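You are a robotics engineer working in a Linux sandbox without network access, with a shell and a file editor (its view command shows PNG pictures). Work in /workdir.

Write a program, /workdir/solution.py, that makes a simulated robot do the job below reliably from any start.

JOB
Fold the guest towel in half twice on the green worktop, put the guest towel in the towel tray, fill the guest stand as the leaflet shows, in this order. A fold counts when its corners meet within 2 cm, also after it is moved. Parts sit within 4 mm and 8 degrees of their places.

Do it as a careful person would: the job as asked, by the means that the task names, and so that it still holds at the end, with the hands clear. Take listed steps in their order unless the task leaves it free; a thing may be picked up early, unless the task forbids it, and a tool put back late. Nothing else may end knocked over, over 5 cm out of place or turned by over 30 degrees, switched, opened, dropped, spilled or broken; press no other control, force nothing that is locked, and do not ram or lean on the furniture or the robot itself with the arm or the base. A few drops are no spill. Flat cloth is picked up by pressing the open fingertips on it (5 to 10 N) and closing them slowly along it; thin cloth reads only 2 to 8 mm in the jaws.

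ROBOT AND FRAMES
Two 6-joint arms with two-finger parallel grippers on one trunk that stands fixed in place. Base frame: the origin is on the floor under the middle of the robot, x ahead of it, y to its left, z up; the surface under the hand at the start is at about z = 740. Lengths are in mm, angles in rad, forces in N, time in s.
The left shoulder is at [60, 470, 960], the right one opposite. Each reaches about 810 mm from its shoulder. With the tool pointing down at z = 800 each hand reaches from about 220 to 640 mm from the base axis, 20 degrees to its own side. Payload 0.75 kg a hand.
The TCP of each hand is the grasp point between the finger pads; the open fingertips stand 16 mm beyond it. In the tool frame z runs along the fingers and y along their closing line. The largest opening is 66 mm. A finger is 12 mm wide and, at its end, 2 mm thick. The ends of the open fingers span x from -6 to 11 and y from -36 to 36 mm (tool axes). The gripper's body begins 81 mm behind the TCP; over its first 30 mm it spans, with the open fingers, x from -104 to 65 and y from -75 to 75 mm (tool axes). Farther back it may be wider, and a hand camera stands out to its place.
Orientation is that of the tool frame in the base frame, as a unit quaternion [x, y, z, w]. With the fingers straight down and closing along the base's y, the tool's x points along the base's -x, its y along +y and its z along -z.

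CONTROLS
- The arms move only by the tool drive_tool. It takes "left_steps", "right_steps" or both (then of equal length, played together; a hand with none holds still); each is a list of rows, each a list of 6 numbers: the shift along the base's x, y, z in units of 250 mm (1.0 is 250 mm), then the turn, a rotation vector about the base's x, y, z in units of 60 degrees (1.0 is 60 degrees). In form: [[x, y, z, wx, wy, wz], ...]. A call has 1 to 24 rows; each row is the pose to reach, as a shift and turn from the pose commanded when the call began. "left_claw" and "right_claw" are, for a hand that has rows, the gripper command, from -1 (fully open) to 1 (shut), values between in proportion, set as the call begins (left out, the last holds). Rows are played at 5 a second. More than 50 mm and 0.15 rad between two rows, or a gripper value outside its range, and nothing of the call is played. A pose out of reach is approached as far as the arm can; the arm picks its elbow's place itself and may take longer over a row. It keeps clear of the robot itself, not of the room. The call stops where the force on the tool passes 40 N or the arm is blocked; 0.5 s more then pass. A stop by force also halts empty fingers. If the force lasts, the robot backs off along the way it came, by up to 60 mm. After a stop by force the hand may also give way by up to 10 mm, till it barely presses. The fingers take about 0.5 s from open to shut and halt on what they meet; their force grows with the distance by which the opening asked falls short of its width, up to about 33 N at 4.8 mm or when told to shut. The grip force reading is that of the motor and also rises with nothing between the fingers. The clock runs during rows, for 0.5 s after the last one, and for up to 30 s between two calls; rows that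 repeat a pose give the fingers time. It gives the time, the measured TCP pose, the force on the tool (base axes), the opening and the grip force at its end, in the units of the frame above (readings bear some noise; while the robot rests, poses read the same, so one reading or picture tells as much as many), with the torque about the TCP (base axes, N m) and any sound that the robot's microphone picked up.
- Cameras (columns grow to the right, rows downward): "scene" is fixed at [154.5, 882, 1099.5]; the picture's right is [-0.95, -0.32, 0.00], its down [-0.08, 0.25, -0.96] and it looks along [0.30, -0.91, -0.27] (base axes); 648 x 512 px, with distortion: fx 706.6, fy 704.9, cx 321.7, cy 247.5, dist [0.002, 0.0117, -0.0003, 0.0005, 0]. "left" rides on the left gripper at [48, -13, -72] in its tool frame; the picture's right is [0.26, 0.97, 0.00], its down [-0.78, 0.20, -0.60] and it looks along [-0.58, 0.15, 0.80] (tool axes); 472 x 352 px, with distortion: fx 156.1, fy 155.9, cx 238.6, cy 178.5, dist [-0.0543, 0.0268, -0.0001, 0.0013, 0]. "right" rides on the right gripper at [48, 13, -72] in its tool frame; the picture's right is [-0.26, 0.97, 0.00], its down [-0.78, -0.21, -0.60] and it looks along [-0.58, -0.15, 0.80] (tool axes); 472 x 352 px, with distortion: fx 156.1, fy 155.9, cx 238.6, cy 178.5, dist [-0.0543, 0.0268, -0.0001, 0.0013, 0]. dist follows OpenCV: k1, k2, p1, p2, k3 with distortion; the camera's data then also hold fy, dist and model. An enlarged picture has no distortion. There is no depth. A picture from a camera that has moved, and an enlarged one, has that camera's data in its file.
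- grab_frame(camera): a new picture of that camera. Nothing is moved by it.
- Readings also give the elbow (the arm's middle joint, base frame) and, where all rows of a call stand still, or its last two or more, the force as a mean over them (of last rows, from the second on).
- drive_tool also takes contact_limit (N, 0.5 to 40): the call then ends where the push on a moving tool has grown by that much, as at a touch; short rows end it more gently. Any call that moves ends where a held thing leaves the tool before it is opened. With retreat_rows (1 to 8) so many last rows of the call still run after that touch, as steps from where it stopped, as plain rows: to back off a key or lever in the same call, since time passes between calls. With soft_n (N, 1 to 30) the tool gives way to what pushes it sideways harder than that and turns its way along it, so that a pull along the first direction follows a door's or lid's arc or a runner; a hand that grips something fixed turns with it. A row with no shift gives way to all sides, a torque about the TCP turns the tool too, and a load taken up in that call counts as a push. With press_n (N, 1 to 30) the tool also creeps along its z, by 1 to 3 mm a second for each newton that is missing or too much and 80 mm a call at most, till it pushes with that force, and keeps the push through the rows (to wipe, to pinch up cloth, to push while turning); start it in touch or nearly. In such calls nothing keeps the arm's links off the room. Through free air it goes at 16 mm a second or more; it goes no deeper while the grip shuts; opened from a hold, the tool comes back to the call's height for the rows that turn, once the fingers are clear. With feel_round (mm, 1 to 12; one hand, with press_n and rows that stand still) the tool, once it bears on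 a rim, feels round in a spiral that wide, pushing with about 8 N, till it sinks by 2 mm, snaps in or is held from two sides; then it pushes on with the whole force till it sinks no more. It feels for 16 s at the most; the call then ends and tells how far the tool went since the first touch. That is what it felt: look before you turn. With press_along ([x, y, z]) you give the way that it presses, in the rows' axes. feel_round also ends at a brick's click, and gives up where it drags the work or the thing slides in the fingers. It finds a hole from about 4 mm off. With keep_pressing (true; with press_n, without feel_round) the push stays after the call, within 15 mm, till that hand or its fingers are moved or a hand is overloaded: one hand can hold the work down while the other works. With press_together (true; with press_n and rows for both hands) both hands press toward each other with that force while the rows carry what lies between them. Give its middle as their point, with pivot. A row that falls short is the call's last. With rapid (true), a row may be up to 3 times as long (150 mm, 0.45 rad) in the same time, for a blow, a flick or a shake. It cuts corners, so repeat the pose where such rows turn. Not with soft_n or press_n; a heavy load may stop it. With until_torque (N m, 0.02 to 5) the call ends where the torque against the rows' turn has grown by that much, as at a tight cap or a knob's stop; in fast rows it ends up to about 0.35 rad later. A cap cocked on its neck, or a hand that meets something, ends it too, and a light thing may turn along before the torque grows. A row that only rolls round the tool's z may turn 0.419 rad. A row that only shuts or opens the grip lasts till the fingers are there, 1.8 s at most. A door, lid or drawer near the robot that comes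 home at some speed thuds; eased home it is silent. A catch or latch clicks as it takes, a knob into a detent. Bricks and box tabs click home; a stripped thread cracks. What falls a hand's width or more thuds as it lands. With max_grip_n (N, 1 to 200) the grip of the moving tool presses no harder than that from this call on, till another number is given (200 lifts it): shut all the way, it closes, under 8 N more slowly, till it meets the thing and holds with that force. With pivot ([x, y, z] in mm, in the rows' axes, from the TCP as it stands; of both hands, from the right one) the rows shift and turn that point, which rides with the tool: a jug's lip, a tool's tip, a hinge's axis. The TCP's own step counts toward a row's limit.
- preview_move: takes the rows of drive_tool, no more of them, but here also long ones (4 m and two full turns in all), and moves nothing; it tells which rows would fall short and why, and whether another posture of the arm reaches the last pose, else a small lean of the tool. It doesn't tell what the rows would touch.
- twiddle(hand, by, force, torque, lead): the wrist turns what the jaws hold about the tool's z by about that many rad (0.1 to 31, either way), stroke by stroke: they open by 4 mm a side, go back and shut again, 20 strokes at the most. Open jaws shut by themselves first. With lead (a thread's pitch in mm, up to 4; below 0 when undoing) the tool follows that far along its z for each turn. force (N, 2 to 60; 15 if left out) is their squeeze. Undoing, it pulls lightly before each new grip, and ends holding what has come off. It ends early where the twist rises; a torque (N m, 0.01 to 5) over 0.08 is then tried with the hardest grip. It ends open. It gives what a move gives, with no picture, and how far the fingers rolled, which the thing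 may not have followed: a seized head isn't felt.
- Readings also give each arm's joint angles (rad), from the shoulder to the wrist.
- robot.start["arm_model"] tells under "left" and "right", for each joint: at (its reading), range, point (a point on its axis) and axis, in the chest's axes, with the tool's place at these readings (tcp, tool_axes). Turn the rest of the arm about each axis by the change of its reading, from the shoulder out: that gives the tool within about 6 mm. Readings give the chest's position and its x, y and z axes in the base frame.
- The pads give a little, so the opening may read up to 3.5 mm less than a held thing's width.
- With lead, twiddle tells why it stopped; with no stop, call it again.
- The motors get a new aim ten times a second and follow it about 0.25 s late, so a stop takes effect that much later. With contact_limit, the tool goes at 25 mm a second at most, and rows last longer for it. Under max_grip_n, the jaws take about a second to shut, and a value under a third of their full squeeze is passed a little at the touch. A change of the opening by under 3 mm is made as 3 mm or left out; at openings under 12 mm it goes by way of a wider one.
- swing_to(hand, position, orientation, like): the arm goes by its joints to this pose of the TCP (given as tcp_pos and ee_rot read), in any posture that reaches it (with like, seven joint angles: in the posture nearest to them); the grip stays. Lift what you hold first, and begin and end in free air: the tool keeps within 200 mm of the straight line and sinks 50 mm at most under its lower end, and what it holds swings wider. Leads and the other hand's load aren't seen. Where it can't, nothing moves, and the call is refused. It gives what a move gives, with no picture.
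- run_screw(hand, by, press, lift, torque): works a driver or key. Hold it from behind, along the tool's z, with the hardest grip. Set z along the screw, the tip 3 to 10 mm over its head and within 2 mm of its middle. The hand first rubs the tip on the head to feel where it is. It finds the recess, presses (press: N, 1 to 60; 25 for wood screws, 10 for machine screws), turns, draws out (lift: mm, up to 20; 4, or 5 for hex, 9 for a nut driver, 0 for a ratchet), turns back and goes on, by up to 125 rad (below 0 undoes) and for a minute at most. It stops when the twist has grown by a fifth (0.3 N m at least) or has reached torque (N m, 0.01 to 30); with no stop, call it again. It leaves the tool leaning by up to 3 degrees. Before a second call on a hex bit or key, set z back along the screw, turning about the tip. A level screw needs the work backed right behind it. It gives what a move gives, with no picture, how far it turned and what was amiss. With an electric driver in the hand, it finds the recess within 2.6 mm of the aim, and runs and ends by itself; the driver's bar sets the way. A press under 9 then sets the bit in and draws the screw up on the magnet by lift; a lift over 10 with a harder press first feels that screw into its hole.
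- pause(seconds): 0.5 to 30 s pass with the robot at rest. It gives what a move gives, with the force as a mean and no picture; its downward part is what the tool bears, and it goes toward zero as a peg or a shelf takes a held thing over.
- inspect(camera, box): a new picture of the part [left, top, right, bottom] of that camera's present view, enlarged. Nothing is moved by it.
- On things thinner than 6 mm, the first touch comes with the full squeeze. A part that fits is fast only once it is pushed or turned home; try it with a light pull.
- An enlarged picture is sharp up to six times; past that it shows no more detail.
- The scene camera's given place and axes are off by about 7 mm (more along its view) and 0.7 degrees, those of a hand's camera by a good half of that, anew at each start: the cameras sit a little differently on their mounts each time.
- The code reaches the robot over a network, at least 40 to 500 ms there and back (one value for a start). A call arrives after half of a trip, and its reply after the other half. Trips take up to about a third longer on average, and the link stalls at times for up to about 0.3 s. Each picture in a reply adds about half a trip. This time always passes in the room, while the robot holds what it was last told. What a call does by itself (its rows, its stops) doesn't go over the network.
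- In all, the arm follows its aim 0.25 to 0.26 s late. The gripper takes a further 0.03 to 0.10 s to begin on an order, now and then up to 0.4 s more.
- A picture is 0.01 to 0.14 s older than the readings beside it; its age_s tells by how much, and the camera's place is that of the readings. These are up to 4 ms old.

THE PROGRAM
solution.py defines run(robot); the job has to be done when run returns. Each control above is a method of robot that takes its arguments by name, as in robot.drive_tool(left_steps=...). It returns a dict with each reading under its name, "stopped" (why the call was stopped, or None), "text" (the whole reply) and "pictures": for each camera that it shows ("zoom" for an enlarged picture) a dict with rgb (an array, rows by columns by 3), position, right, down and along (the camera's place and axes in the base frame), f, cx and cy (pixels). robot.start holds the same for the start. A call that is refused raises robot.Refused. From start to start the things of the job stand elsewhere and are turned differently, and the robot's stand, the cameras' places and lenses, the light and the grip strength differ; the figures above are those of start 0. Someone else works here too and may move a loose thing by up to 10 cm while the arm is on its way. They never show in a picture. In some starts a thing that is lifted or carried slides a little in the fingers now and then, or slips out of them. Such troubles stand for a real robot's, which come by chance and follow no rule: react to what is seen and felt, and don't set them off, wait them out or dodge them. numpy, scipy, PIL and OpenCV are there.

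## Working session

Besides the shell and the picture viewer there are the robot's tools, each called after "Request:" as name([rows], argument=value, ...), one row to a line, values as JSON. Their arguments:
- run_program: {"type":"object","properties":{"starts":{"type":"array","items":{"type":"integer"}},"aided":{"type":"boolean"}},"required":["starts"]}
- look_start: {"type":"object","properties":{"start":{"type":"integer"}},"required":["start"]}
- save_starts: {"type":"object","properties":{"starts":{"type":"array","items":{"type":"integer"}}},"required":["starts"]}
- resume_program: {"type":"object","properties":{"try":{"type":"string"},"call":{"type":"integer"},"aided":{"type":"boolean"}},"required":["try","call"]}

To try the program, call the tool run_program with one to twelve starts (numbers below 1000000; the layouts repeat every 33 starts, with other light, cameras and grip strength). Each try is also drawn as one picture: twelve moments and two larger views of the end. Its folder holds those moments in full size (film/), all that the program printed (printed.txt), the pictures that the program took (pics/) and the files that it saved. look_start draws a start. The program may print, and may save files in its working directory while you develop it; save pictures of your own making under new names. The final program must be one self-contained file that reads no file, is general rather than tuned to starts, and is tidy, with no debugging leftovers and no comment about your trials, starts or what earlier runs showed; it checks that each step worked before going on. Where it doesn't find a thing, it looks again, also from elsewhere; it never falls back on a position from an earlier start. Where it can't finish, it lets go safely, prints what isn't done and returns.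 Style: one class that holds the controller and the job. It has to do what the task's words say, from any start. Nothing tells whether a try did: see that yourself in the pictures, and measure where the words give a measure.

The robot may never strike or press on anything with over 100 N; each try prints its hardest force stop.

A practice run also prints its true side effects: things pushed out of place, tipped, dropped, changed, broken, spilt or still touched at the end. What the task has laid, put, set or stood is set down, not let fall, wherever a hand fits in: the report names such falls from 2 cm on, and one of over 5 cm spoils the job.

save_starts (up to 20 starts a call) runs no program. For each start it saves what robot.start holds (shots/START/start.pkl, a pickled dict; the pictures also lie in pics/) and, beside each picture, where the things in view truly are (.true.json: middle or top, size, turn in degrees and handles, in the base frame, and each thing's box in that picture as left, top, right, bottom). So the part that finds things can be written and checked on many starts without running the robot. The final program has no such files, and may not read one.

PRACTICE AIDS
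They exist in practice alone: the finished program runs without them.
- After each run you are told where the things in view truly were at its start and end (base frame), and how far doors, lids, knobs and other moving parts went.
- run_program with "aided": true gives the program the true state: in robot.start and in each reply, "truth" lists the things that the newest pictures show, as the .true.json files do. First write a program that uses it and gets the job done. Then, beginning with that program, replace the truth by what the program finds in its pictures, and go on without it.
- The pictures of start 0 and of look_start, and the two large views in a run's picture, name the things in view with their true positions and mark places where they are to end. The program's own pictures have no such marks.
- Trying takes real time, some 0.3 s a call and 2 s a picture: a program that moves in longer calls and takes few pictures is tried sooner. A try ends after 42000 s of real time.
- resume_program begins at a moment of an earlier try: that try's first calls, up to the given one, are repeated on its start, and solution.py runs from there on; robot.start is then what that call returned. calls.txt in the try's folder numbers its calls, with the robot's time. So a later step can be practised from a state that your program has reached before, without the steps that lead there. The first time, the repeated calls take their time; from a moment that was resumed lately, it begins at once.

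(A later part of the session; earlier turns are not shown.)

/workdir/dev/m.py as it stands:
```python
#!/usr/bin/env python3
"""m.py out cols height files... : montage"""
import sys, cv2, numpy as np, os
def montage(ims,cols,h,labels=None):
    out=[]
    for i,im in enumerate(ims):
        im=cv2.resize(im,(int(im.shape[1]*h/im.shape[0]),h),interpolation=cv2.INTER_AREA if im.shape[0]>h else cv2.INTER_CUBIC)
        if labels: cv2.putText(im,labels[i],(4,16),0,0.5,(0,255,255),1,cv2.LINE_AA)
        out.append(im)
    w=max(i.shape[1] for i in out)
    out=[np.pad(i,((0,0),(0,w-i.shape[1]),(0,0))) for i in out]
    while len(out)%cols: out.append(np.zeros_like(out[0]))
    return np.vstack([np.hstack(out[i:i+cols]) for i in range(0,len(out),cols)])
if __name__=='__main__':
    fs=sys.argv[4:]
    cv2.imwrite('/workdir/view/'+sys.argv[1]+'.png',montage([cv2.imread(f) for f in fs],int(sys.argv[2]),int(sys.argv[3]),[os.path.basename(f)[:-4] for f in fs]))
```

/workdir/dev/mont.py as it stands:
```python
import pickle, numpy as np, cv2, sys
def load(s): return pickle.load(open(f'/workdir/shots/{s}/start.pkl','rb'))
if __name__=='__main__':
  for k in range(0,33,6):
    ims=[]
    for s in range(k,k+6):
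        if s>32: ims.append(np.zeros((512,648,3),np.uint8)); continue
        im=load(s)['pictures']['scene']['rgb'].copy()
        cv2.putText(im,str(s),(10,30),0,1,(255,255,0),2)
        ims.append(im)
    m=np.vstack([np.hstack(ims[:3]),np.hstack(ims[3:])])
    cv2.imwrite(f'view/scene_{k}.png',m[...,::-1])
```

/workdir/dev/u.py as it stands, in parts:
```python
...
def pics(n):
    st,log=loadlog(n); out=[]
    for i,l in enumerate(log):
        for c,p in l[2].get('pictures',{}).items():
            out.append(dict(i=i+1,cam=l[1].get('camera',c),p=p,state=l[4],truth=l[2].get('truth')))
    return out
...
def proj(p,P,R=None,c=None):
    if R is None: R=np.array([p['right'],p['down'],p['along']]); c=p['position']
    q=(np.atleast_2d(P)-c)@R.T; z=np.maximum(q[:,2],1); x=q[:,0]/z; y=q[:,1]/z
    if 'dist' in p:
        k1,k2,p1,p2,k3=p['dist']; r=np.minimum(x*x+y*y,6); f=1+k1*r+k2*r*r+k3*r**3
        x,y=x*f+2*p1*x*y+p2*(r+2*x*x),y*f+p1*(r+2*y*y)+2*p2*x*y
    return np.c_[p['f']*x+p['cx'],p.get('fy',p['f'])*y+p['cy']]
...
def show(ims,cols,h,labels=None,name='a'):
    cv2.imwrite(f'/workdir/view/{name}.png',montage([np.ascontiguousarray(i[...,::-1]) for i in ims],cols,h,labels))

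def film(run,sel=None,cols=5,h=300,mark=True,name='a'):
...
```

```bash
cd /workdir; tail -n 40 runs/007_*/out.txt; cd dev; python3 -c "
from u import *
film(['7_25','7_8','7_31'],None,10,190)"
```

```text
==> runs/007_start25/out.txt <==
[0 t0 r0]  towel [[397, -101, 743], [499, -141, 743], [623, -107, 743], [404, -84, 795]] 0.23 
[2 t4 r7] above tilt 0.48 right [ 601.2 -108.8  764.6] F [-17.1, -13.7, 6.0] w 44.1 0.1
[3 t6 r13] pressed right [ 608.7 -102.8  762.1] F [-18.8, -14.2, 9.2] w 43.9 0.0
[4 t9 r23] shut right [ 612.7 -100.4  762. ] F [-19.4, -13.9, 11.2] w 0.0 25.1
[4 t9 r23]  towel [[398, -102, 743], [498, -141, 743], [631, -118, 743], [413, -88, 798]] 0.24 
[5 t14 r36]  right [ 486.1 -104.6 1215.5] F [1.6, -0.3, -5.2] w 0.0 24.6
[5 t14 r36] hang towel [[398, -101, 743], [499, -141, 743], [622, -125, 743], [409, -85, 797]] 0.24 
[7 t18 r44] hang towel [[398, -101, 743], [499, -141, 743], [622, -125, 743], [409, -85, 797]] 0.24 
[9 t25 r49]  right [ 510.1 -189.7  909.1] F [-15.5, -9.2, -1.6] w 0.0 24.6
[10 t25 r50] tail towel [[398, -101, 743], [499, -141, 743], [622, -125, 743], [409, -85, 797]] 0.24 
[14 t32 r65] above tilt 0.56 left [ 402.8 -105.5  763.8] F [-10.2, 22.0, 7.3] w 44.1 1.2
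[15 t34 r74] pressed left [ 408.2 -111.8  760.5] F [-12.1, 24.0, 7.7] w 44.1 0.2
[16 t40 r113] shut left [ 416.5 -119.8  759.1] F [-12.5, 24.0, 12.8] w 7.3 9.7
[16 t40 r113]  towel [[401, -125, 741], [506, -144, 743], [623, -124, 743], [412, -118, 754]] 0.24 
[17 t45 r134]  left [314.  -33.6 972.2] F [-1.5, 2.1, -9.3] w 5.9 5.4
[17 t45 r134]  right [ 616.6 -268.5  996.1] F [-6.7, -3.4, 0.4] w 0.0 25.2
[18 t45 r136] diag towel [[285, -41, 886], [397, -126, 744], [458, -94, 743], [267, 22, 844]] 0.19 
[19 t47 r144]  left [ 297.6  -22.6 1005.3] F [-1.6, 5.9, -9.6] w 5.9 4.3
[19 t47 r144]  right [ 632.5 -283.9  999.8] F [-22.7, -6.7, -7.8] w 0.0 25.2
[20 t47 r147] diag towel [[260, -23, 925], [350, -87, 749], [473, -73, 743], [265, 91, 748]] 0.25 
[25 t55 r182] laid towel [[252, -46, 758], [349, -90, 749], [472, -74, 743], [264, 90, 744]] 0.32 
[29 t60 r207] free towel [[252, -46, 758], [349, -90, 749], [472, -74, 743], [264, 90, 744]] 0.32 
[29 t60 r207] end

==> runs/007_start31/out.txt <==
[0 t0 r0]  towel [[337, 0, 743], [411, -87, 743], [535, -116, 743], [349, 15, 778]] 0.24 
[2 t4 r9] above tilt 0.08 right [ 520.3 -109.7  767. ] F [-12.1, -10.8, 4.5] w 44.1 0.1
[3 t6 r15] pressed right [ 523.1 -107.3  763. ] F [-15.9, -12.0, 10.5] w 43.8 0.0
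[4 t8 r22] shut right [ 523.6 -105.7  761.3] F [-8.1, -6.4, 9.4] w 0.0 24.4
[4 t8 r22]  towel [[337, -1, 743], [410, -87, 743], [537, -132, 743], [353, 6, 784]] 0.25 
[6 t15 r33]  right [ 410.5  -49.3 1236. ] F [1.6, 2.6, -4.6] w 0.0 24.7
[6 t15 r33] hang towel [[337, 0, 743], [410, -87, 743], [533, -132, 743], [352, 9, 783]] 0.25 
[8 t18 r37] hang towel [[337, 0, 743], [410, -87, 743], [533, -132, 743], [352, 9, 783]] 0.25 
[10 t26 r45]  right [ 508.  -197.2  908.7] F [-15.4, -9.9, -0.2] w 0.0 24.8
[11 t26 r46] tail towel [[337, 0, 743], [410, -87, 743], [533, -132, 743], [352, 9, 783]] 0.25 
[16 t36 r65] above tilt 0.00 left [350.1  -8.7 766.1] F [-7.5, 12.7, 3.4] w 44.1 0.5
[17 t38 r71] pressed left [350.6  -9.7 760.1] F [-10.4, 14.4, 9.4] w 44.1 0.0
[18 t40 r83] shut left [352.7 -11.8 760.3] F [2.6, -4.8, 12.5] w 8.7 26.7
[18 t40 r83]  towel [[344, -2, 741], [409, -88, 743], [533, -132, 743], [364, -10, 753]] 0.24 
[19 t44 r103]  left [313.1 -43.1 979.8] F [-0.5, 0.9, -7.2] w 4.9 32.8
[19 t44 r103]  right [ 613.6 -277.1  997.5] F [-21.5, -7.5, -6.8] w 0.0 24.7
[20 t44 r106] diag towel [[309, -35, 960], [336, -123, 744], [487, -71, 776], [256, -46, 752]] 0.17 
[21 t47 r114]  left [ 295.4  -30.6 1005.6] F [-1.4, 2.5, -8.3] w 4.9 32.6
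[21 t47 r114]  right [ 627.7 -291.9  995.8] F [7.1, 2.3, -3.2] w 0.0 24.9
[22 t47 r116] diag towel [[291, -20, 986], [304, -103, 765], [442, -76, 768], [226, -29, 778]] 0.14 
[27 t56 r156] laid towel [[237, -94, 754], [302, -92, 743], [435, -75, 778], [235, -66, 743]] 0.22 
[31 t61 r194] free towel [[237, -96, 753], [303, -93, 743], [436, -75, 778], [235, -66, 743]] 0.22 
[31 t61 r194] end

==> runs/007_start8/out.txt <==
[0 t0 r0]  towel [[339, -139, 743], [441, -192, 743], [568, -202, 743], [374, -122, 797]] 0.22 
[6 t8 r17] above tilt 0.00 right [ 553.9 -199.1  766.3] F [-5.8, -2.0, -7.1] w 44.0 0.1
[7 t9 r21] pressed right [ 559.4 -198.7  767.7] F [0.7, 0.1, -0.7] w 44.0 0.1
[8 t11 r24] shut right [ 561.4 -197.9  768.1] F [-18.1, -9.7, 3.5] w 0.0 25.7
[8 t11 r24]  towel [[339, -139, 743], [441, -192, 743], [569, -201, 743], [374, -121, 797]] 0.22 
[10 t16 r29]  right [ 432.8 -165.6 1236.9] F [6.9, 4.6, 5.1] w 0.0 25.7
[10 t16 r29] hang towel [[339, -139, 743], [441, -192, 743], [569, -201, 743], [374, -121, 797]] 0.22 
[12 t20 r35] hang towel [[339, -139, 743], [441, -192, 743], [569, -201, 743], [374, -121, 797]] 0.22 
[14 t26 r40]  right [ 523.3 -282.7  908.1] F [-16.8, -6.5, -1.2] w 0.0 25.5
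[15 t26 r41] tail towel [[339, -139, 743], [441, -192, 743], [569, -201, 743], [374, -121, 797]] 0.22 
[19 t33 r52] above tilt 0.64 left [ 344.2 -142.   764.2] F [-6.0, 14.3, 6.1] w 44.0 0.2
[20 t34 r58] pressed left [ 349.9 -151.1  761.8] F [-8.5, 21.9, 9.2] w 44.0 0.0
[21 t37 r74] shut left [ 357.7 -158.   759.8] F [-8.1, 22.4, 12.6] w 3.2 32.8
[21 t37 r74]  towel [[341, -176, 743], [443, -193, 743], [569, -201, 743], [368, -140, 778]] 0.23 
[22 t41 r94]  left [ 332.8 -127.7  967.2] F [-0.4, 0.0, -8.1] w 3.0 32.7
[22 t41 r94]  right [ 636.7 -362.4  996. ] F [-27.9, -4.5, -8.7] w 0.0 26.0
[23 t41 r95] diag towel [[291, -130, 894], [371, -253, 744], [474, -186, 743], [309, -25, 743]] 0.26 
[24 t43 r101]  left [ 313.9 -115.8  996.3] F [-0.4, 0.5, -8.1] w 3.0 33.3
[24 t43 r101]  right [ 649.6 -377.6  997.1] F [23.6, 4.6, 3.9] w 0.0 26.0
[25 t43 r103] diag towel [[275, -116, 920], [301, -221, 745], [487, -174, 743], [288, -21, 743]] 0.24 
[30 t49 r131] laid towel [[267, -146, 768], [249, -213, 743], [488, -172, 743], [286, -20, 743]] 0.28 
[34 t53 r151] free towel [[267, -146, 768], [249, -213, 743], [488, -172, 743], [286, -20, 743]] 0.28 
[34 t53 r151] end
```

View /workdir/view/a.png

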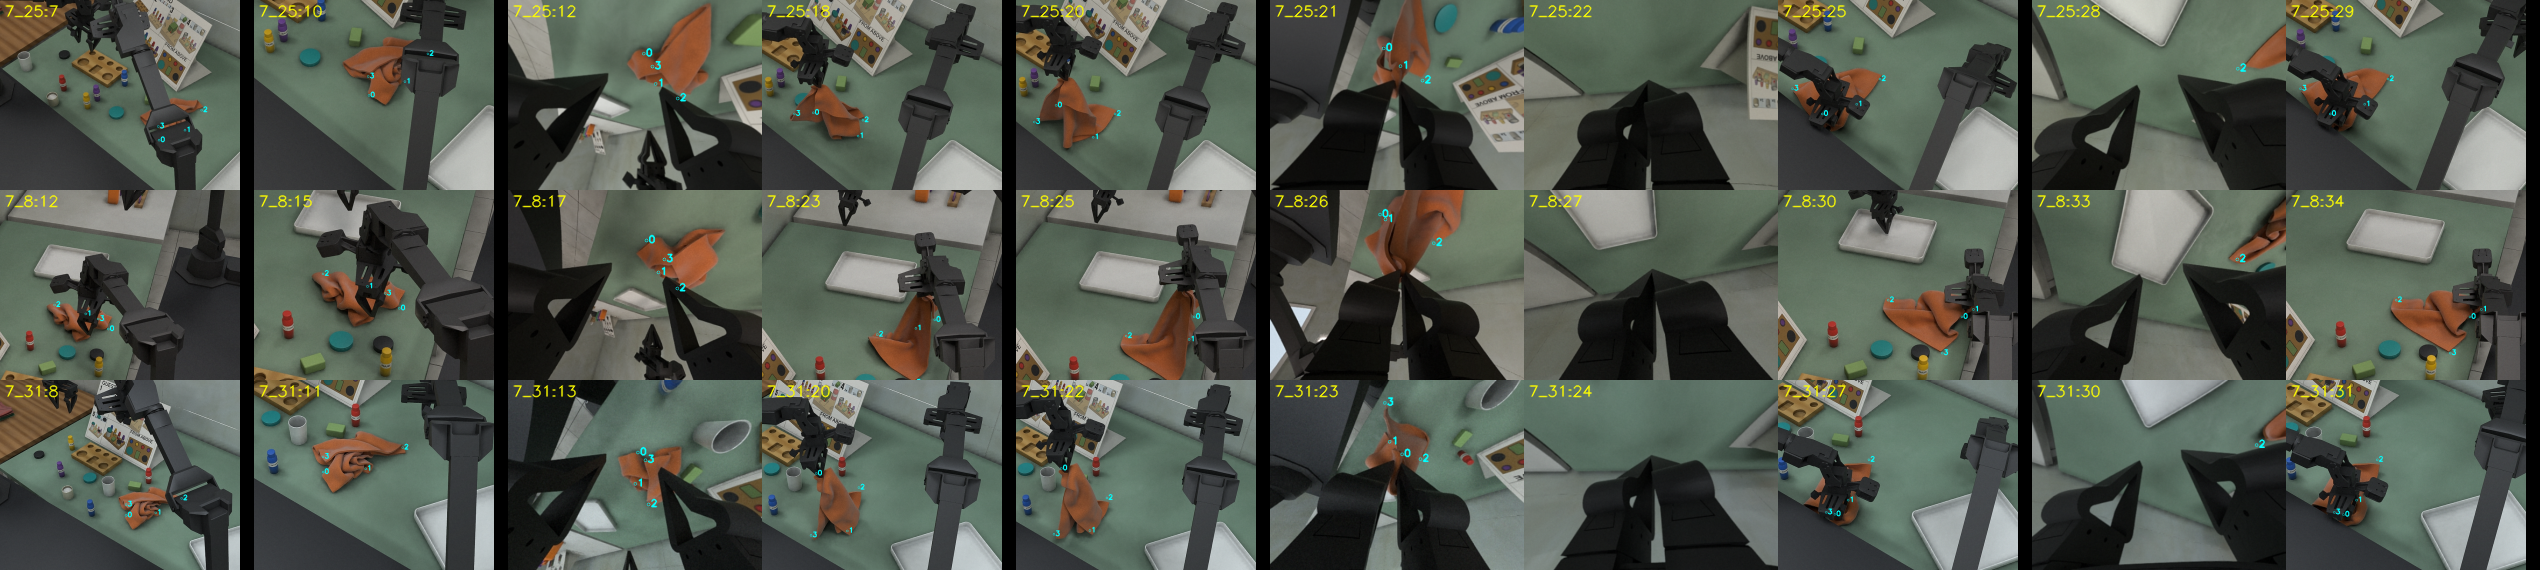

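```bash
cd /workdir/dev; python3 - <<'E'
from u import *
from mont import load
P=pics(4)
ims=[]
for q in (P[-5],P[-3],P[-1]):
    im=(255*(q['p']['rgb']/255.)**0.55).astype(np.uint8); p=q['p']; w=q['state']['right_gripper_width']
    Rt=Rot.from_quat(q['state']['right_ee_rot']).as_matrix(); t=np.array(q['state']['right_tcp_pos'])
    im=cv2.resize(im[100:,60:430],None,fx=2.5,fy=2.5,interpolation=cv2.INTER_CUBIC)
    for sg in(-1,1):
        for z in(16,0,-20,-40):
            uv=(proj(p,np.array([[-6,sg*w/2,z],[6,sg*w/2,z]])@Rt.T+t)-[60,100]+.5)*2.5
            cv2.line(im,tuple(uv[0].astype(int)),tuple(uv[1].astype(int)),(255,0,255),1)
    ims.append(im)
p=pics(5)[4]['p']['rgb']; ims.append((255*(p/255.)**0.55).astype(np.uint8))
show(ims,2,560)
E
```

```text
(no output)
```

View /workdir/view/a.png

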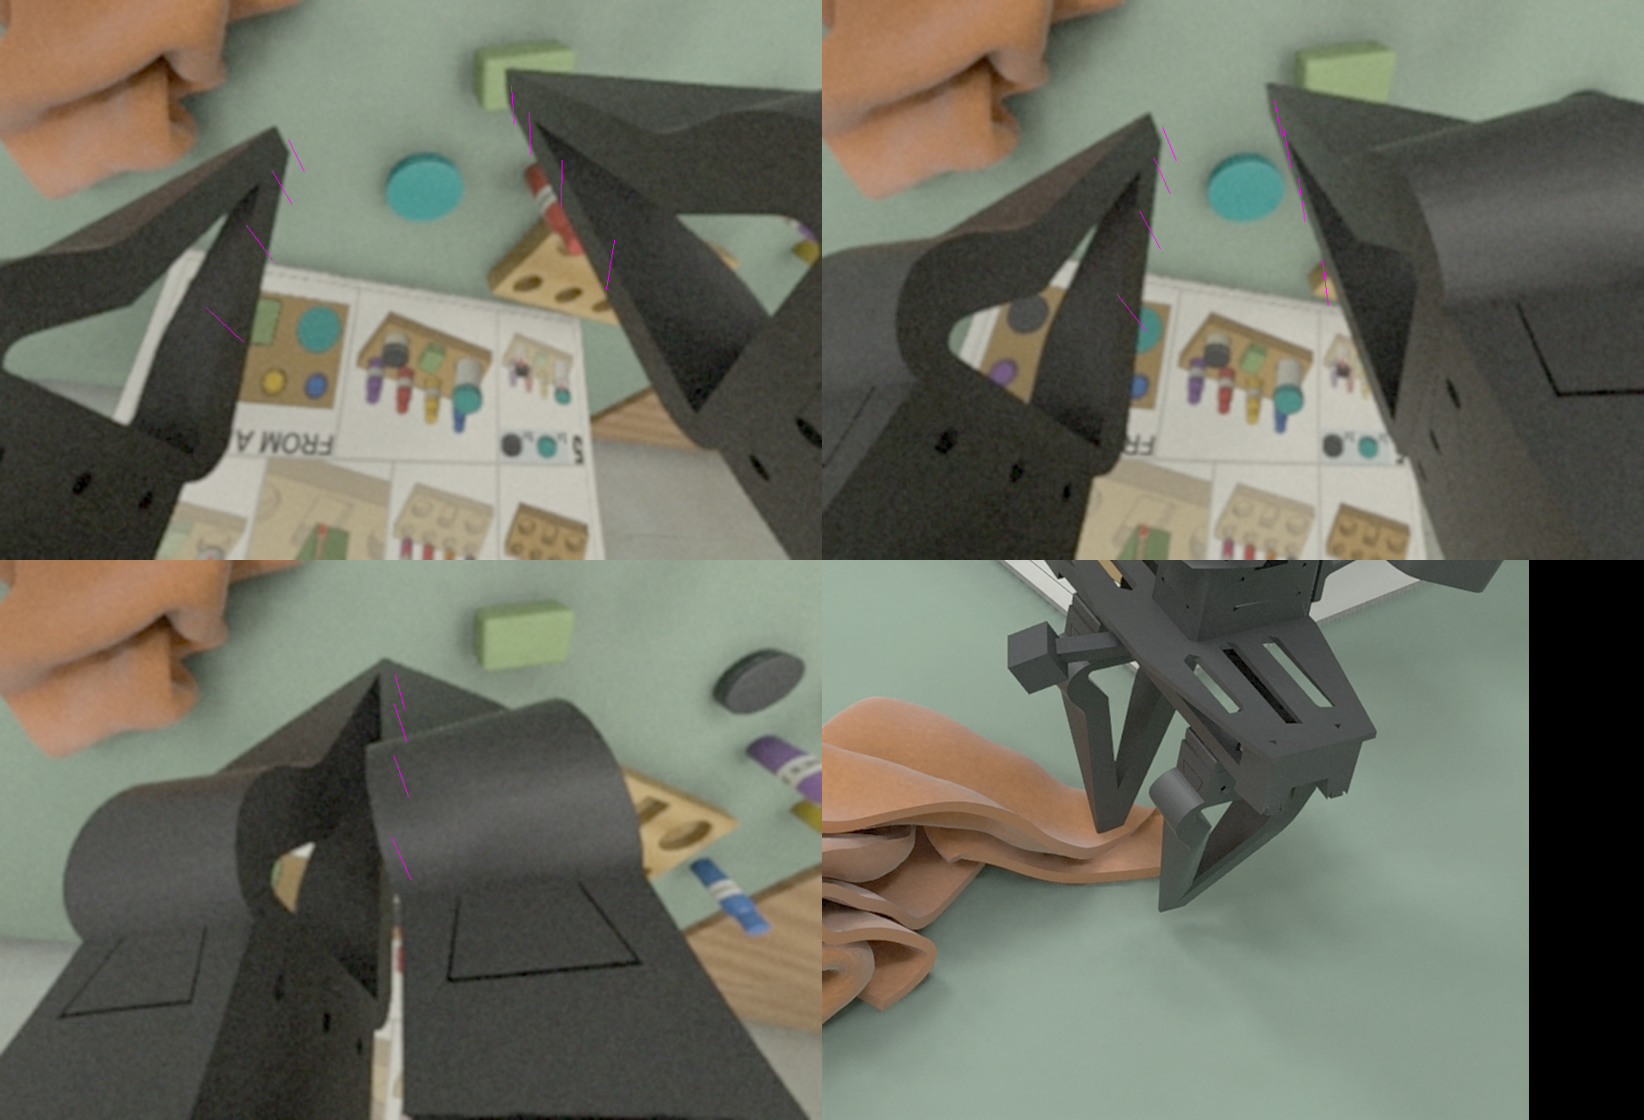

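```bash
cd /workdir && ls && ls src dev runs && cat src/00_head.py && cat src/10_motion.py
```

```text
dev
pics
runs
shots
solution.py
src
start0
view
dev:
__pycache__
build.sh
e1.py
e2.py
e3.py
h.py
job.py
kin.py
lib0.py
m.py
mont.py
pnp.py
t1.py
u.py

runs:
003_start10
004_start19
005_start19
006_start0
006_start13
006_start24
007_start25
007_start31
007_start8

src:
00_head.py
10_motion.py
"""Folds the guest towel twice, lays it in the tray and fills the guest stand."""
from types import SimpleNamespace as Bag

import cv2
import numpy as np
from scipy import ndimage
from scipy.spatial.transform import Rotation

HANDS = ("left", "right")
UP = np.array([0.0, 0.0, 1.0])
TABLE = 740.0                  # height of the worktop

# The arm
JOINTS = [0, 1, 3, 4, 5, 6]    # the readings that belong to real joints
HAND_LENGTH = 200.0            # wrist to TCP
ARM_REACH = 580.0              # shoulder to wrist, short of the stretched arm
TIP = 16.0                     # fingertips beyond the TCP
OPEN = 66.0
JOINT_PLAY = np.array([2.5, 18.0, 7.0, 5.0, 3.5, 3.0]) / 1000


def unit(v):
    v = np.asarray(v, float)
    return v / (np.linalg.norm(v, axis=-1, keepdims=True) + 1e-12)


def length(v):
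    return np.linalg.norm(v, axis=-1)


def turn(rotvec):
    return cv2.Rodrigues(np.asarray(rotvec, float))[0]


def rotvec(matrix):
    return Rotation.from_matrix(matrix).as_rotvec()


def heading(angle):
    return np.array([np.cos(angle), np.sin(angle), 0.0])


def bearing(v):
    return np.arctan2(v[1], v[0])


def wrap(angle, period=2 * np.pi):
    return (angle + period / 2) % period - period / 2


def at(xy, z):
    return np.array([xy[0], xy[1], z], float)


def tool_axes(yaw, tilt=0.0, toward=None):
    """Fingers down, camera facing `yaw`, then leaned by `tilt` toward a heading."""
    toward = yaw if toward is None else toward
    return turn(heading(toward - np.pi / 2) * tilt) @ turn(UP * yaw) @ np.diag([-1.0, 1.0, -1.0])


class Failure(Exception):
    pass


class Job:
    def __init__(self, robot):
        self.robot = robot
        self.state = robot.start
        self.arms = {hand: self.read_arm(hand) for hand in HANDS}

    # ------------------------------------------------------------------ kinematics

    def read_arm(self, hand):
        model = self.robot.start["arm_model"][hand]
        chest = np.array(self.robot.start["chest position"])
        points = np.array(model["point"])[JOINTS] + chest
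        return Bag(zero=np.array(model["at"])[JOINTS], points=points, shoulder=points[1],
                   axes=unit(np.array(model["axis"])[JOINTS]), limits=np.array(model["range"])[JOINTS],
                   tcp=np.array(model["tcp"]) + chest, tool=turn(rotvec(np.array(model["tool_axes"]).T)),
                   lag=np.zeros(6))

    def chain(self, hand, q):
        """Pose of the TCP at these joint angles, and its Jacobian."""
        arm = self.arms[hand]
        rot, shift = np.eye(3), np.zeros(3)
        axes, points = np.empty((6, 3)), np.empty((6, 3))
        for i in range(6):
            axes[i], points[i] = rot @ arm.axes[i], rot @ arm.points[i] + shift
            rot = rot @ turn(arm.axes[i] * (q[i] - arm.zero[i]))
            shift = points[i] - rot @ arm.points[i]
        tcp = rot @ arm.tcp + shift
        return tcp, rot @ arm.tool, np.vstack([np.cross(axes, tcp - points).T, axes.T])

    def solve(self, hand, pos, rot, q, chain):
        q = np.array(q, float)
        for _ in range(25):
            p, r, jac = chain(hand, q)
            scale = np.array([1, 1, 1, 200, 200, 200.0])
            miss = np.r_[pos - p, rotvec(rot @ r.T)] * scale
            if length(miss) < 0.02:
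                break
            jac = jac * scale[:, None]
            step = np.linalg.solve(jac.T @ jac + 25 * np.eye(6), jac.T @ miss)
            q += step * min(1.0, 0.3 / np.abs(step).max())
            q[2] = max(q[2], 0.5)
        return q

    def joints(self, hand):
        """The joint readings, sharpened with the finer reading of the TCP."""
        rot = Rotation.from_quat(self.state[hand + "_ee_rot"]).as_matrix()
        q = np.array(self.state[hand + "_joint angles"])[JOINTS]
        p, r, jac = self.chain(hand, q)
        miss = np.array(self.state[hand + "_tcp_pos"]) - p
        return q + jac[:3].T @ np.linalg.solve(jac[:3] @ jac[:3].T + 400 * np.eye(3), miss)

    def true_chain(self, hand, q):
        return self.chain(hand, q)

    def pose(self, hand):
        return self.true_chain(hand, self.joints(hand))[:2]

    def width(self, hand):
        return self.state[hand + "_gripper_width"]

    def stretch(self, hand, pos, rot):
        return length(pos - HAND_LENGTH * rot[:, 2] - self.arms[hand].shoulder)

    def outward(self, hand, pos):
        return bearing(pos[:2] - self.arms[hand].shoulder[:2])

    def least_tilt(self, hand, points, yaw, toward=None, most=1.5):
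        """The smallest lean with which the hand reaches all these points, or None."""
        for tilt in np.arange(0, most + 0.01, 0.04):
            if self.stretch(hand, np.atleast_2d(points), tool_axes(yaw, tilt, toward)).max() <= ARM_REACH:
                return tilt
        return None

    # ------------------------------------------------------------------ motion

    def call(self, control, **arguments):
        reply = getattr(self.robot, control)(**arguments)
        if "clock" in reply:
            self.state = reply
        return reply

    def plan_rows(self, paths, pace):
        """Poses along the waypoints, as many for each hand, at most `pace` mm apart."""
        here = {hand: self.pose(hand) for hand in paths}
        rows = {hand: [] for hand in paths}
        for stage in zip(*paths.values()):
            legs = {}
            for hand, (pos, rot) in zip(paths, stage):
                rot = here[hand][1] if rot is None else rot
                legs[hand] = (*here[hand], pos - here[hand][0], rotvec(rot @ here[hand][1].T))
                here[hand] = (pos, rot)
            count = max(max(length(leg[2]) / pace, length(leg[3]) / 0.11) for leg in legs.values())
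            count = max(1, int(np.ceil(count - 0.05)))
            for hand, (pos, rot, shift, spin) in legs.items():
                rows[hand] += [(pos + shift * k / count, turn(spin * k / count) @ rot) for k in range(1, count + 1)]
        return rows

    def commands(self, hand, poses):
        """Rows for these poses, each joint led by the slack that its friction eats."""
        arm = self.arms[hand]
        q = turned_at = self.joints(hand)
        lag = arm.lag.copy()
        base_pos, base_rot, _ = self.chain(hand, q + lag)
        rows, lags = [], []
        for pos, rot in poses:
            q = self.solve(hand, pos, rot, q, self.true_chain)
            play = JOINT_PLAY.copy()
            play[1] *= 0.3 + 0.7 * length((pos - 140 * rot[:, 2] - arm.shoulder)[:2]) / 480
            moved = np.abs(q - turned_at) > 0.0012
            lag = np.where(moved, np.sign(q - turned_at) * play, lag)
            turned_at = np.where(moved, q, turned_at)
            p, r, _ = self.chain(hand, q + lag)
            rows.append(np.r_[(p - base_pos) / 250, rotvec(r @ base_rot.T) / np.radians(60)])
            lags.append(lag)
        return np.array(rows), lags

    def follow(self, paths, pace=30.0, hold=0, grip=None, **options):
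        """Moves one or both hands through true poses. Returns why it stopped early, or None."""
        poses = self.plan_rows(paths, pace)
        poses = {hand: rows + rows[-1:] * hold for hand, rows in poses.items()}
        while True:
            planned = {hand: self.commands(hand, rows[:20]) for hand, rows in poses.items()}
            steps = np.stack([np.vstack([np.zeros(6), rows]) for rows, _ in planned.values()])
            gaps = np.diff(steps, axis=1)
            parts = np.ceil(np.maximum(length(gaps[..., :3]) * 250 / 48, length(gaps[..., 3:]) * np.radians(60) / 0.14)
                            .max(0) + 1e-6).astype(int)
            used = max(1, int((np.cumsum(parts) <= 24).sum()))
            arguments = dict(options)
            for hand, rows in zip(planned, steps):
                rows = [rows[i] + (rows[i + 1] - rows[i]) * (k + 1) / parts[i] for i in range(used) for k in range(parts[i])]
                arguments[hand + "_steps"] = np.round(rows[:24], 5).tolist()
                if grip and hand in grip:
                    arguments[hand + "_claw"] = float(np.clip(1 - 2 * grip[hand] / OPEN, -1, 1))
            stopped = self.call("drive_tool", **arguments)["stopped"]
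            for hand in planned:
                self.arms[hand].lag = np.zeros(6) if stopped else planned[hand][1][used - 1]
            poses = {hand: rows[used:] for hand, rows in poses.items()}
            if stopped or not poses[hand]:
                return stopped

    def move(self, hand, *waypoints, rot=None, grip=None, **options):
        return self.follow({hand: [(np.array(p, float), rot) for p in waypoints]},
                           grip=None if grip is None else {hand: grip}, **options)

    def settle(self, goals, within=1.0, tries=4):
        """Corrects until the hands rest at these poses."""
        for _ in range(tries):
            off = {hand: [goal] for hand, goal in goals.items()
                   if length(goal[0] - self.pose(hand)[0]) > within
                   or length(rotvec(goal[1] @ self.pose(hand)[1].T)) > 0.015 * within}
            if not off:
                return
            self.follow(off, hold=1)

    def stay(self, hands, rows=2, grip=None, **options):
        """A call whose rows stand still: for the fingers, or for pressing."""
        for hand in hands:
            options[hand + "_steps"] = [[0.0] * 6] * rows
            if grip is not None:
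                options[hand + "_claw"] = float(np.clip(1 - 2 * grip / OPEN, -1, 1))
        return self.call("drive_tool", **options)
```

```bash
cd /workdir && cat dev/build.sh dev/h.py dev/u.py dev/t1.py dev/mont.py
```

```text
#!/bin/bash
# build.sh experiment.py [replay upto]
cd /workdir; cat src/[0-8]*.py > dev/job.py
( cat src/[0-8]*.py; echo; echo; cat dev/$1; echo "
def run(robot):
    import sys; sys.path.insert(0,'/workdir/dev'); import h
    h.harness(robot,exp,${2:+'$2'}${2:+,}$3)" ) > solution.py
python3 -c "import ast;ast.parse(open('/workdir/solution.py').read())"
"""dev harness: logging proxy, replay and truth helpers"""
import pickle, time, glob, os, numpy as np, cv2, traceback
np.set_printoptions(suppress=True,precision=1,linewidth=220)
def strip(r):
    r=dict(r); r['pictures']={c:dict({k:v for k,v in p.items() if k!='rgb'},png=cv2.imencode('.png',p['rgb'])[1]) for c,p in r.get('pictures',{}).items()}
    return r
def unstrip(r):
    r=dict(r); r['pictures']={c:(dict(p,rgb=cv2.imdecode(p['png'],1)) if 'png' in p else p) for c,p in r.get('pictures',{}).items()}
    return r
class EndOfLog(BaseException): pass
def rundir(n):
    a,_,b=str(n).partition('_')
    return glob.glob(f'/workdir/runs/{int(a):03d}_start{b or chr(42)}*')[0]
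class Proxy:
    def __init__(s,robot,replay=None,upto=None):
        s.live=robot; s.log=[]; s.old=[]; s.t0=time.time(); s.state=None
        s.Refused=robot.Refused if robot is not None else RuntimeError
        if replay:
            st,log=pickle.load(open(rundir(replay)+'/log.pkl','rb')); s.start=unstrip(st); s.old=log[:upto]
        else: s.start=robot.start
        s.last=s.state=s.start; s.truths={}; s.note(s.start)
    def note(s,r):
        for t in r.get('truth',[]): s.truths.setdefault(t['name'],{}).update(t)
    def __getattr__(s,name):
        def f(**k):
            n=len(s.log)
            if n<len(s.old):
                if s.old[n][0]!=name: print('REPLAY DIVERGED at',n+1,s.old[n][0],name); raise EndOfLog
                r=unstrip(s.old[n][2]); k=s.old[n][1]
            elif s.live is None: raise EndOfLog
            else: r=getattr(s.live,name)(**k)
            if 'clock' in r: s.state=r
            s.last=r; s.note(r)
            s.log.append((name,k,strip(r),None,{a:b for a,b in s.state.items() if a not in('pictures','truth','text')}))
            if r.get('stopped'): print('  STOP',n+1,r['stopped'][:150])
            return r
        return f
    def save(s): pickle.dump((strip(s.start),s.log),open('log.pkl','wb'))
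    def tag(s): return '[%d t%.0f r%.0f]'%(len(s.log),s.state['clock'],time.time()-s.t0)
    def corners(s): return np.array(s.truths['guest towel']['own_corners'])
    def tw(s,tag=''):
        t=s.truths['guest towel']; print(s.tag(),tag,'towel',np.array(t['own_corners']).astype(int).tolist(),t['lies_open'],{k:v for k,v in t.items() if k not in('own_corners','lies_open','name','corners','centre','top_z','box')} or '')
        return s.corners()
    def szoom(s,P,r=250):
        p=s.start['pictures']['scene']; q=np.array([p['right'],p['down'],p['along']])@(np.array(P)-p['position']); u=q[:2]/q[2]*p['f']+[p['cx'],p['cy']]; w=r*p['f']/q[2]
        b=np.clip([u[0]-w*1.26,u[1]-w,u[0]+w*1.26,u[1]+w],0,[648,512,648,512])
        return s.inspect(camera='scene',box=[int(v) for v in b])
def harness(robot,fn,replay=None,upto=None):
    import sys,io
    x=Proxy(robot,replay,upto); out=sys.stdout; sys.stdout=open('out.txt','w',buffering=1)
    try: fn(x)
    except Exception: traceback.print_exc(file=sys.stdout)
    finally:
        print(x.tag(),'end'); sys.stdout=out; x.save()
import pickle, numpy as np, cv2, glob, json, sys
from scipy.spatial.transform import Rotation as Rot
from m import montage
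np.set_printoptions(suppress=True,precision=2,linewidth=200)
def rundir(n):
    a,_,b=str(n).partition('_')
    return glob.glob(f'/workdir/runs/{int(a):03d}_start{b or chr(42)}')[0]
from h import unstrip, rundir
np.set_printoptions(precision=2)
def loadlog(n):
    st,log=pickle.load(open(rundir(n)+'/log.pkl','rb')); return unstrip(st),[(l[0],l[1],unstrip(l[2]),l[3],l[4]) for l in log]
def pics(n):
    st,log=loadlog(n); out=[]
    for i,l in enumerate(log):
        for c,p in l[2].get('pictures',{}).items():
            out.append(dict(i=i+1,cam=l[1].get('camera',c),p=p,state=l[4],truth=l[2].get('truth')))
    return out
def truth0(s):
    T={}
    for c in ['scene','left','right']:
        for t in json.load(open(f'/workdir/shots/{s%33}/pics/000_{c}.true.json'))['things']:
            T.setdefault(t['name'],{}).update(t)
    return T
def proj(p,P,R=None,c=None):
    if R is None: R=np.array([p['right'],p['down'],p['along']]); c=p['position']
    q=(np.atleast_2d(P)-c)@R.T; z=np.maximum(q[:,2],1); x=q[:,0]/z; y=q[:,1]/z
    if 'dist' in p:
        k1,k2,p1,p2,k3=p['dist']; r=np.minimum(x*x+y*y,6); f=1+k1*r+k2*r*r+k3*r**3
        x,y=x*f+2*p1*x*y+p2*(r+2*x*x),y*f+p1*(r+2*y*y)+2*p2*x*y
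    return np.c_[p['f']*x+p['cx'],p.get('fy',p['f'])*y+p['cy']]
def circ(c,r,z,n=40):
    a=np.linspace(0,2*np.pi,n); return np.c_[c[0]+r*np.cos(a),c[1]+r*np.sin(a),np.full(n,z)]
def rect(c,sz,yaw,z,n=8):
    a=np.radians(yaw); M=np.array([[np.cos(a),np.sin(a)],[-np.sin(a),np.cos(a)]])
    k=np.array([[1,1],[1,-1],[-1,-1],[-1,1],[1,1]])*np.array(sz[:2])/2
    k=np.vstack([np.linspace(k[i],k[i+1],n) for i in range(4)])
    return np.c_[k@M+np.array(c[:2]),np.full(len(k),z)]
def wires(T):
    W=[]
    for n,t in T.items():
        if n in('guest towel','leaflet'): continue
        if n=='green worktop': W.append(rect(t['top'],t['size'],t['yaw'],740,40)); continue
        if n=='towel tray':
            W.append(rect(t.get('top',t.get('centre')),[210,270],t['yaw'],765)); continue
        if n in('guest stand','wrapped guest soap'): W.append(rect(t['centre'],t['size'],t['yaw'],t['foot_top_z'][1]))
        else: W.append(circ(t['centre'],t['size'][0]/2,t['foot_top_z'][1]))
    return W
def draw(im,p,W,col=(255,0,255),R=None,c=None,s=1):
    for w in W: cv2.polylines(im,[np.round(np.clip((proj(p,w,R,c)+.5)*s-.5,-3000,3000)*8).astype(np.int32)],False,col,1,cv2.LINE_AA,3)
    return im
def show(ims,cols,h,labels=None,name='a'):
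    cv2.imwrite(f'/workdir/view/{name}.png',montage([np.ascontiguousarray(i[...,::-1]) for i in ims],cols,h,labels))

def film(run,sel=None,cols=5,h=300,mark=True,name='a'):
    ims=[];lab=[]
    for r in ([run] if isinstance(run,(str,int)) else run):
      for k,q in enumerate(pics(r)):
        if sel is not None and not (sel(q) if callable(sel) else q['i'] in sel): continue
        im=q['p']['rgb'].copy(); t=[t for t in q['truth'] or [] if t['name']=='guest towel']
        if t and mark:
            for k,uv in enumerate(proj(q['p'],np.array(t[0]['own_corners']))):
                if np.abs(uv).max()<2000: cv2.circle(im,tuple(uv.astype(int)),3,(0,255,255),1); cv2.putText(im,str(k),tuple(uv.astype(int)+4),0,0.6,(0,255,255),2)
        ims.append(im); lab.append(f"{r}:{q['i']}")
    show(ims,cols,h,lab,name)
def st(j,h,tag=''):
    p,R=j.pose(h); print(j.robot.tag(),tag,h,p,'F',j.state[h+'_contact_force'],'w',j.width(h),j.state[h+'_gripper_force'])
def lean(j,h,p,yaw=None,mn=0):
    o=j.outward(h,p); yaw=o if yaw is None else yaw
    t=j.least_tilt(h,p,yaw,o)
    return tool_axes(yaw,max(mn,1.2 if t is None else t),o)
def pinch(j,h,tip,inward,inset=15,opening=44,yaw=None):
    p=at(tip+unit(at(inward,0))*inset,TABLE)
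    if yaw is None: yaw=j.outward(h,p)+np.clip(wrap(bearing(inward)-j.outward(h,p),np.pi),-0.6,0.6)
    t=j.least_tilt(h,p+UP*70,yaw); R=tool_axes(yaw,t)
    tcp=p-TIP*R[:,2]
    j.follow({h:[(tcp+UP*90,lean(j,h,tcp+UP*90,yaw,t)),(tcp+UP*35,R)]},grip={h:opening}); 
    j.move(h,tcp+UP*10,rot=R,hold=1); j.settle({h:(tcp+UP*10,R)},2); st(j,h,'above tilt %.2f'%t)
    j.stay([h],4,press_n=7); st(j,h,'pressed')
    j.stay([h],3,grip=0,press_n=7); st(j,h,'shut'); j.arms[h].lag[:]=0
    return R
def exp(x):
    j=Job(x); c=x.tw()
    T=x.truths; tc=np.array(T['green worktop']['top']); 
    L=np.array([tc[0]-290,c[2][1]+90,TABLE]); d=heading(np.radians(-38)); n=np.cross(UP,d)
    pinch(j,'right',c[2],unit(c[1]-c[2])+unit(c[3]-c[2])); x.tw()
    mid=c.mean(0)
    top=at(mid,1235); yaw=j.outward('right',top)
    j.follow({'right':[(at(c[2]*.8+mid*.2,860),lean(j,'right',at(c[2],860))),(at(mid,1050),lean(j,'right',at(mid,1050))),(top,lean(j,'right',top))]}); st(j,'right'); x.tw('hang')
    top=at(L,1225); j.move('right',top,rot=lean(j,'right',top),hold=5,pace=15); x.szoom(at(L,1000),300); x.tw('hang')
    path=[at(L+d*s,TABLE+450-s) for s in (0,70,140,210,280)]
    j.follow({'right':[(p,lean(j,'right',p)) for p in path]},pace=20); st(j,'right'); x.szoom(L+d*150,250); c=x.tw('tail')
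    p=at(c[0]-d*30,900); j.move('left',p,rot=lean(j,'left',p)); x.grab_frame(camera='left')
    pinch(j,'left',c[0],d); x.tw()
    M=L+d*220
    for span,z in ((380,1000),(425,1000)):
        a,b=at(M-d*span/2,z),at(M+d*span/2,z)
        j.follow({'left':[(a,lean(j,'left',a))],'right':[(b,lean(j,'right',b))]},pace=20,hold=3); st(j,'left'); st(j,'right'); x.szoom(at(M,900),280); x.tw('diag')
    x.grab_frame(camera='left'); x.grab_frame(camera='right')
    pa=[];pb=[]
    for s,z in ((90,TABLE+200),(-95,TABLE+30)):
        a,b=at(M-d*212+n*s,z),at(M+d*212+n*s,z); pa.append((a,lean(j,'left',a))); pb.append((b,lean(j,'right',b)))
    j.follow({'left':pa,'right':pb},pace=15); x.szoom(M,280); x.tw('laid')
    j.stay(['right'],3,grip=50); p=j.pose('right')[0]+UP*200; j.move('right',p,rot=lean(j,'right',p,0.8)); x.grab_frame(camera='right');x.szoom(M,280); x.tw('free')
import pickle, numpy as np, cv2, sys
def load(s): return pickle.load(open(f'/workdir/shots/{s}/start.pkl','rb'))
if __name__=='__main__':
  for k in range(0,33,6):
    ims=[]
    for s in range(k,k+6):
        if s>32: ims.append(np.zeros((512,648,3),np.uint8)); continue
        im=load(s)['pictures']['scene']['rgb'].copy()
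        cv2.putText(im,str(s),(10,30),0,1,(255,255,0),2)
        ims.append(im)
    m=np.vstack([np.hstack(ims[:3]),np.hstack(ims[3:])])
    cv2.imwrite(f'view/scene_{k}.png',m[...,::-1])
```

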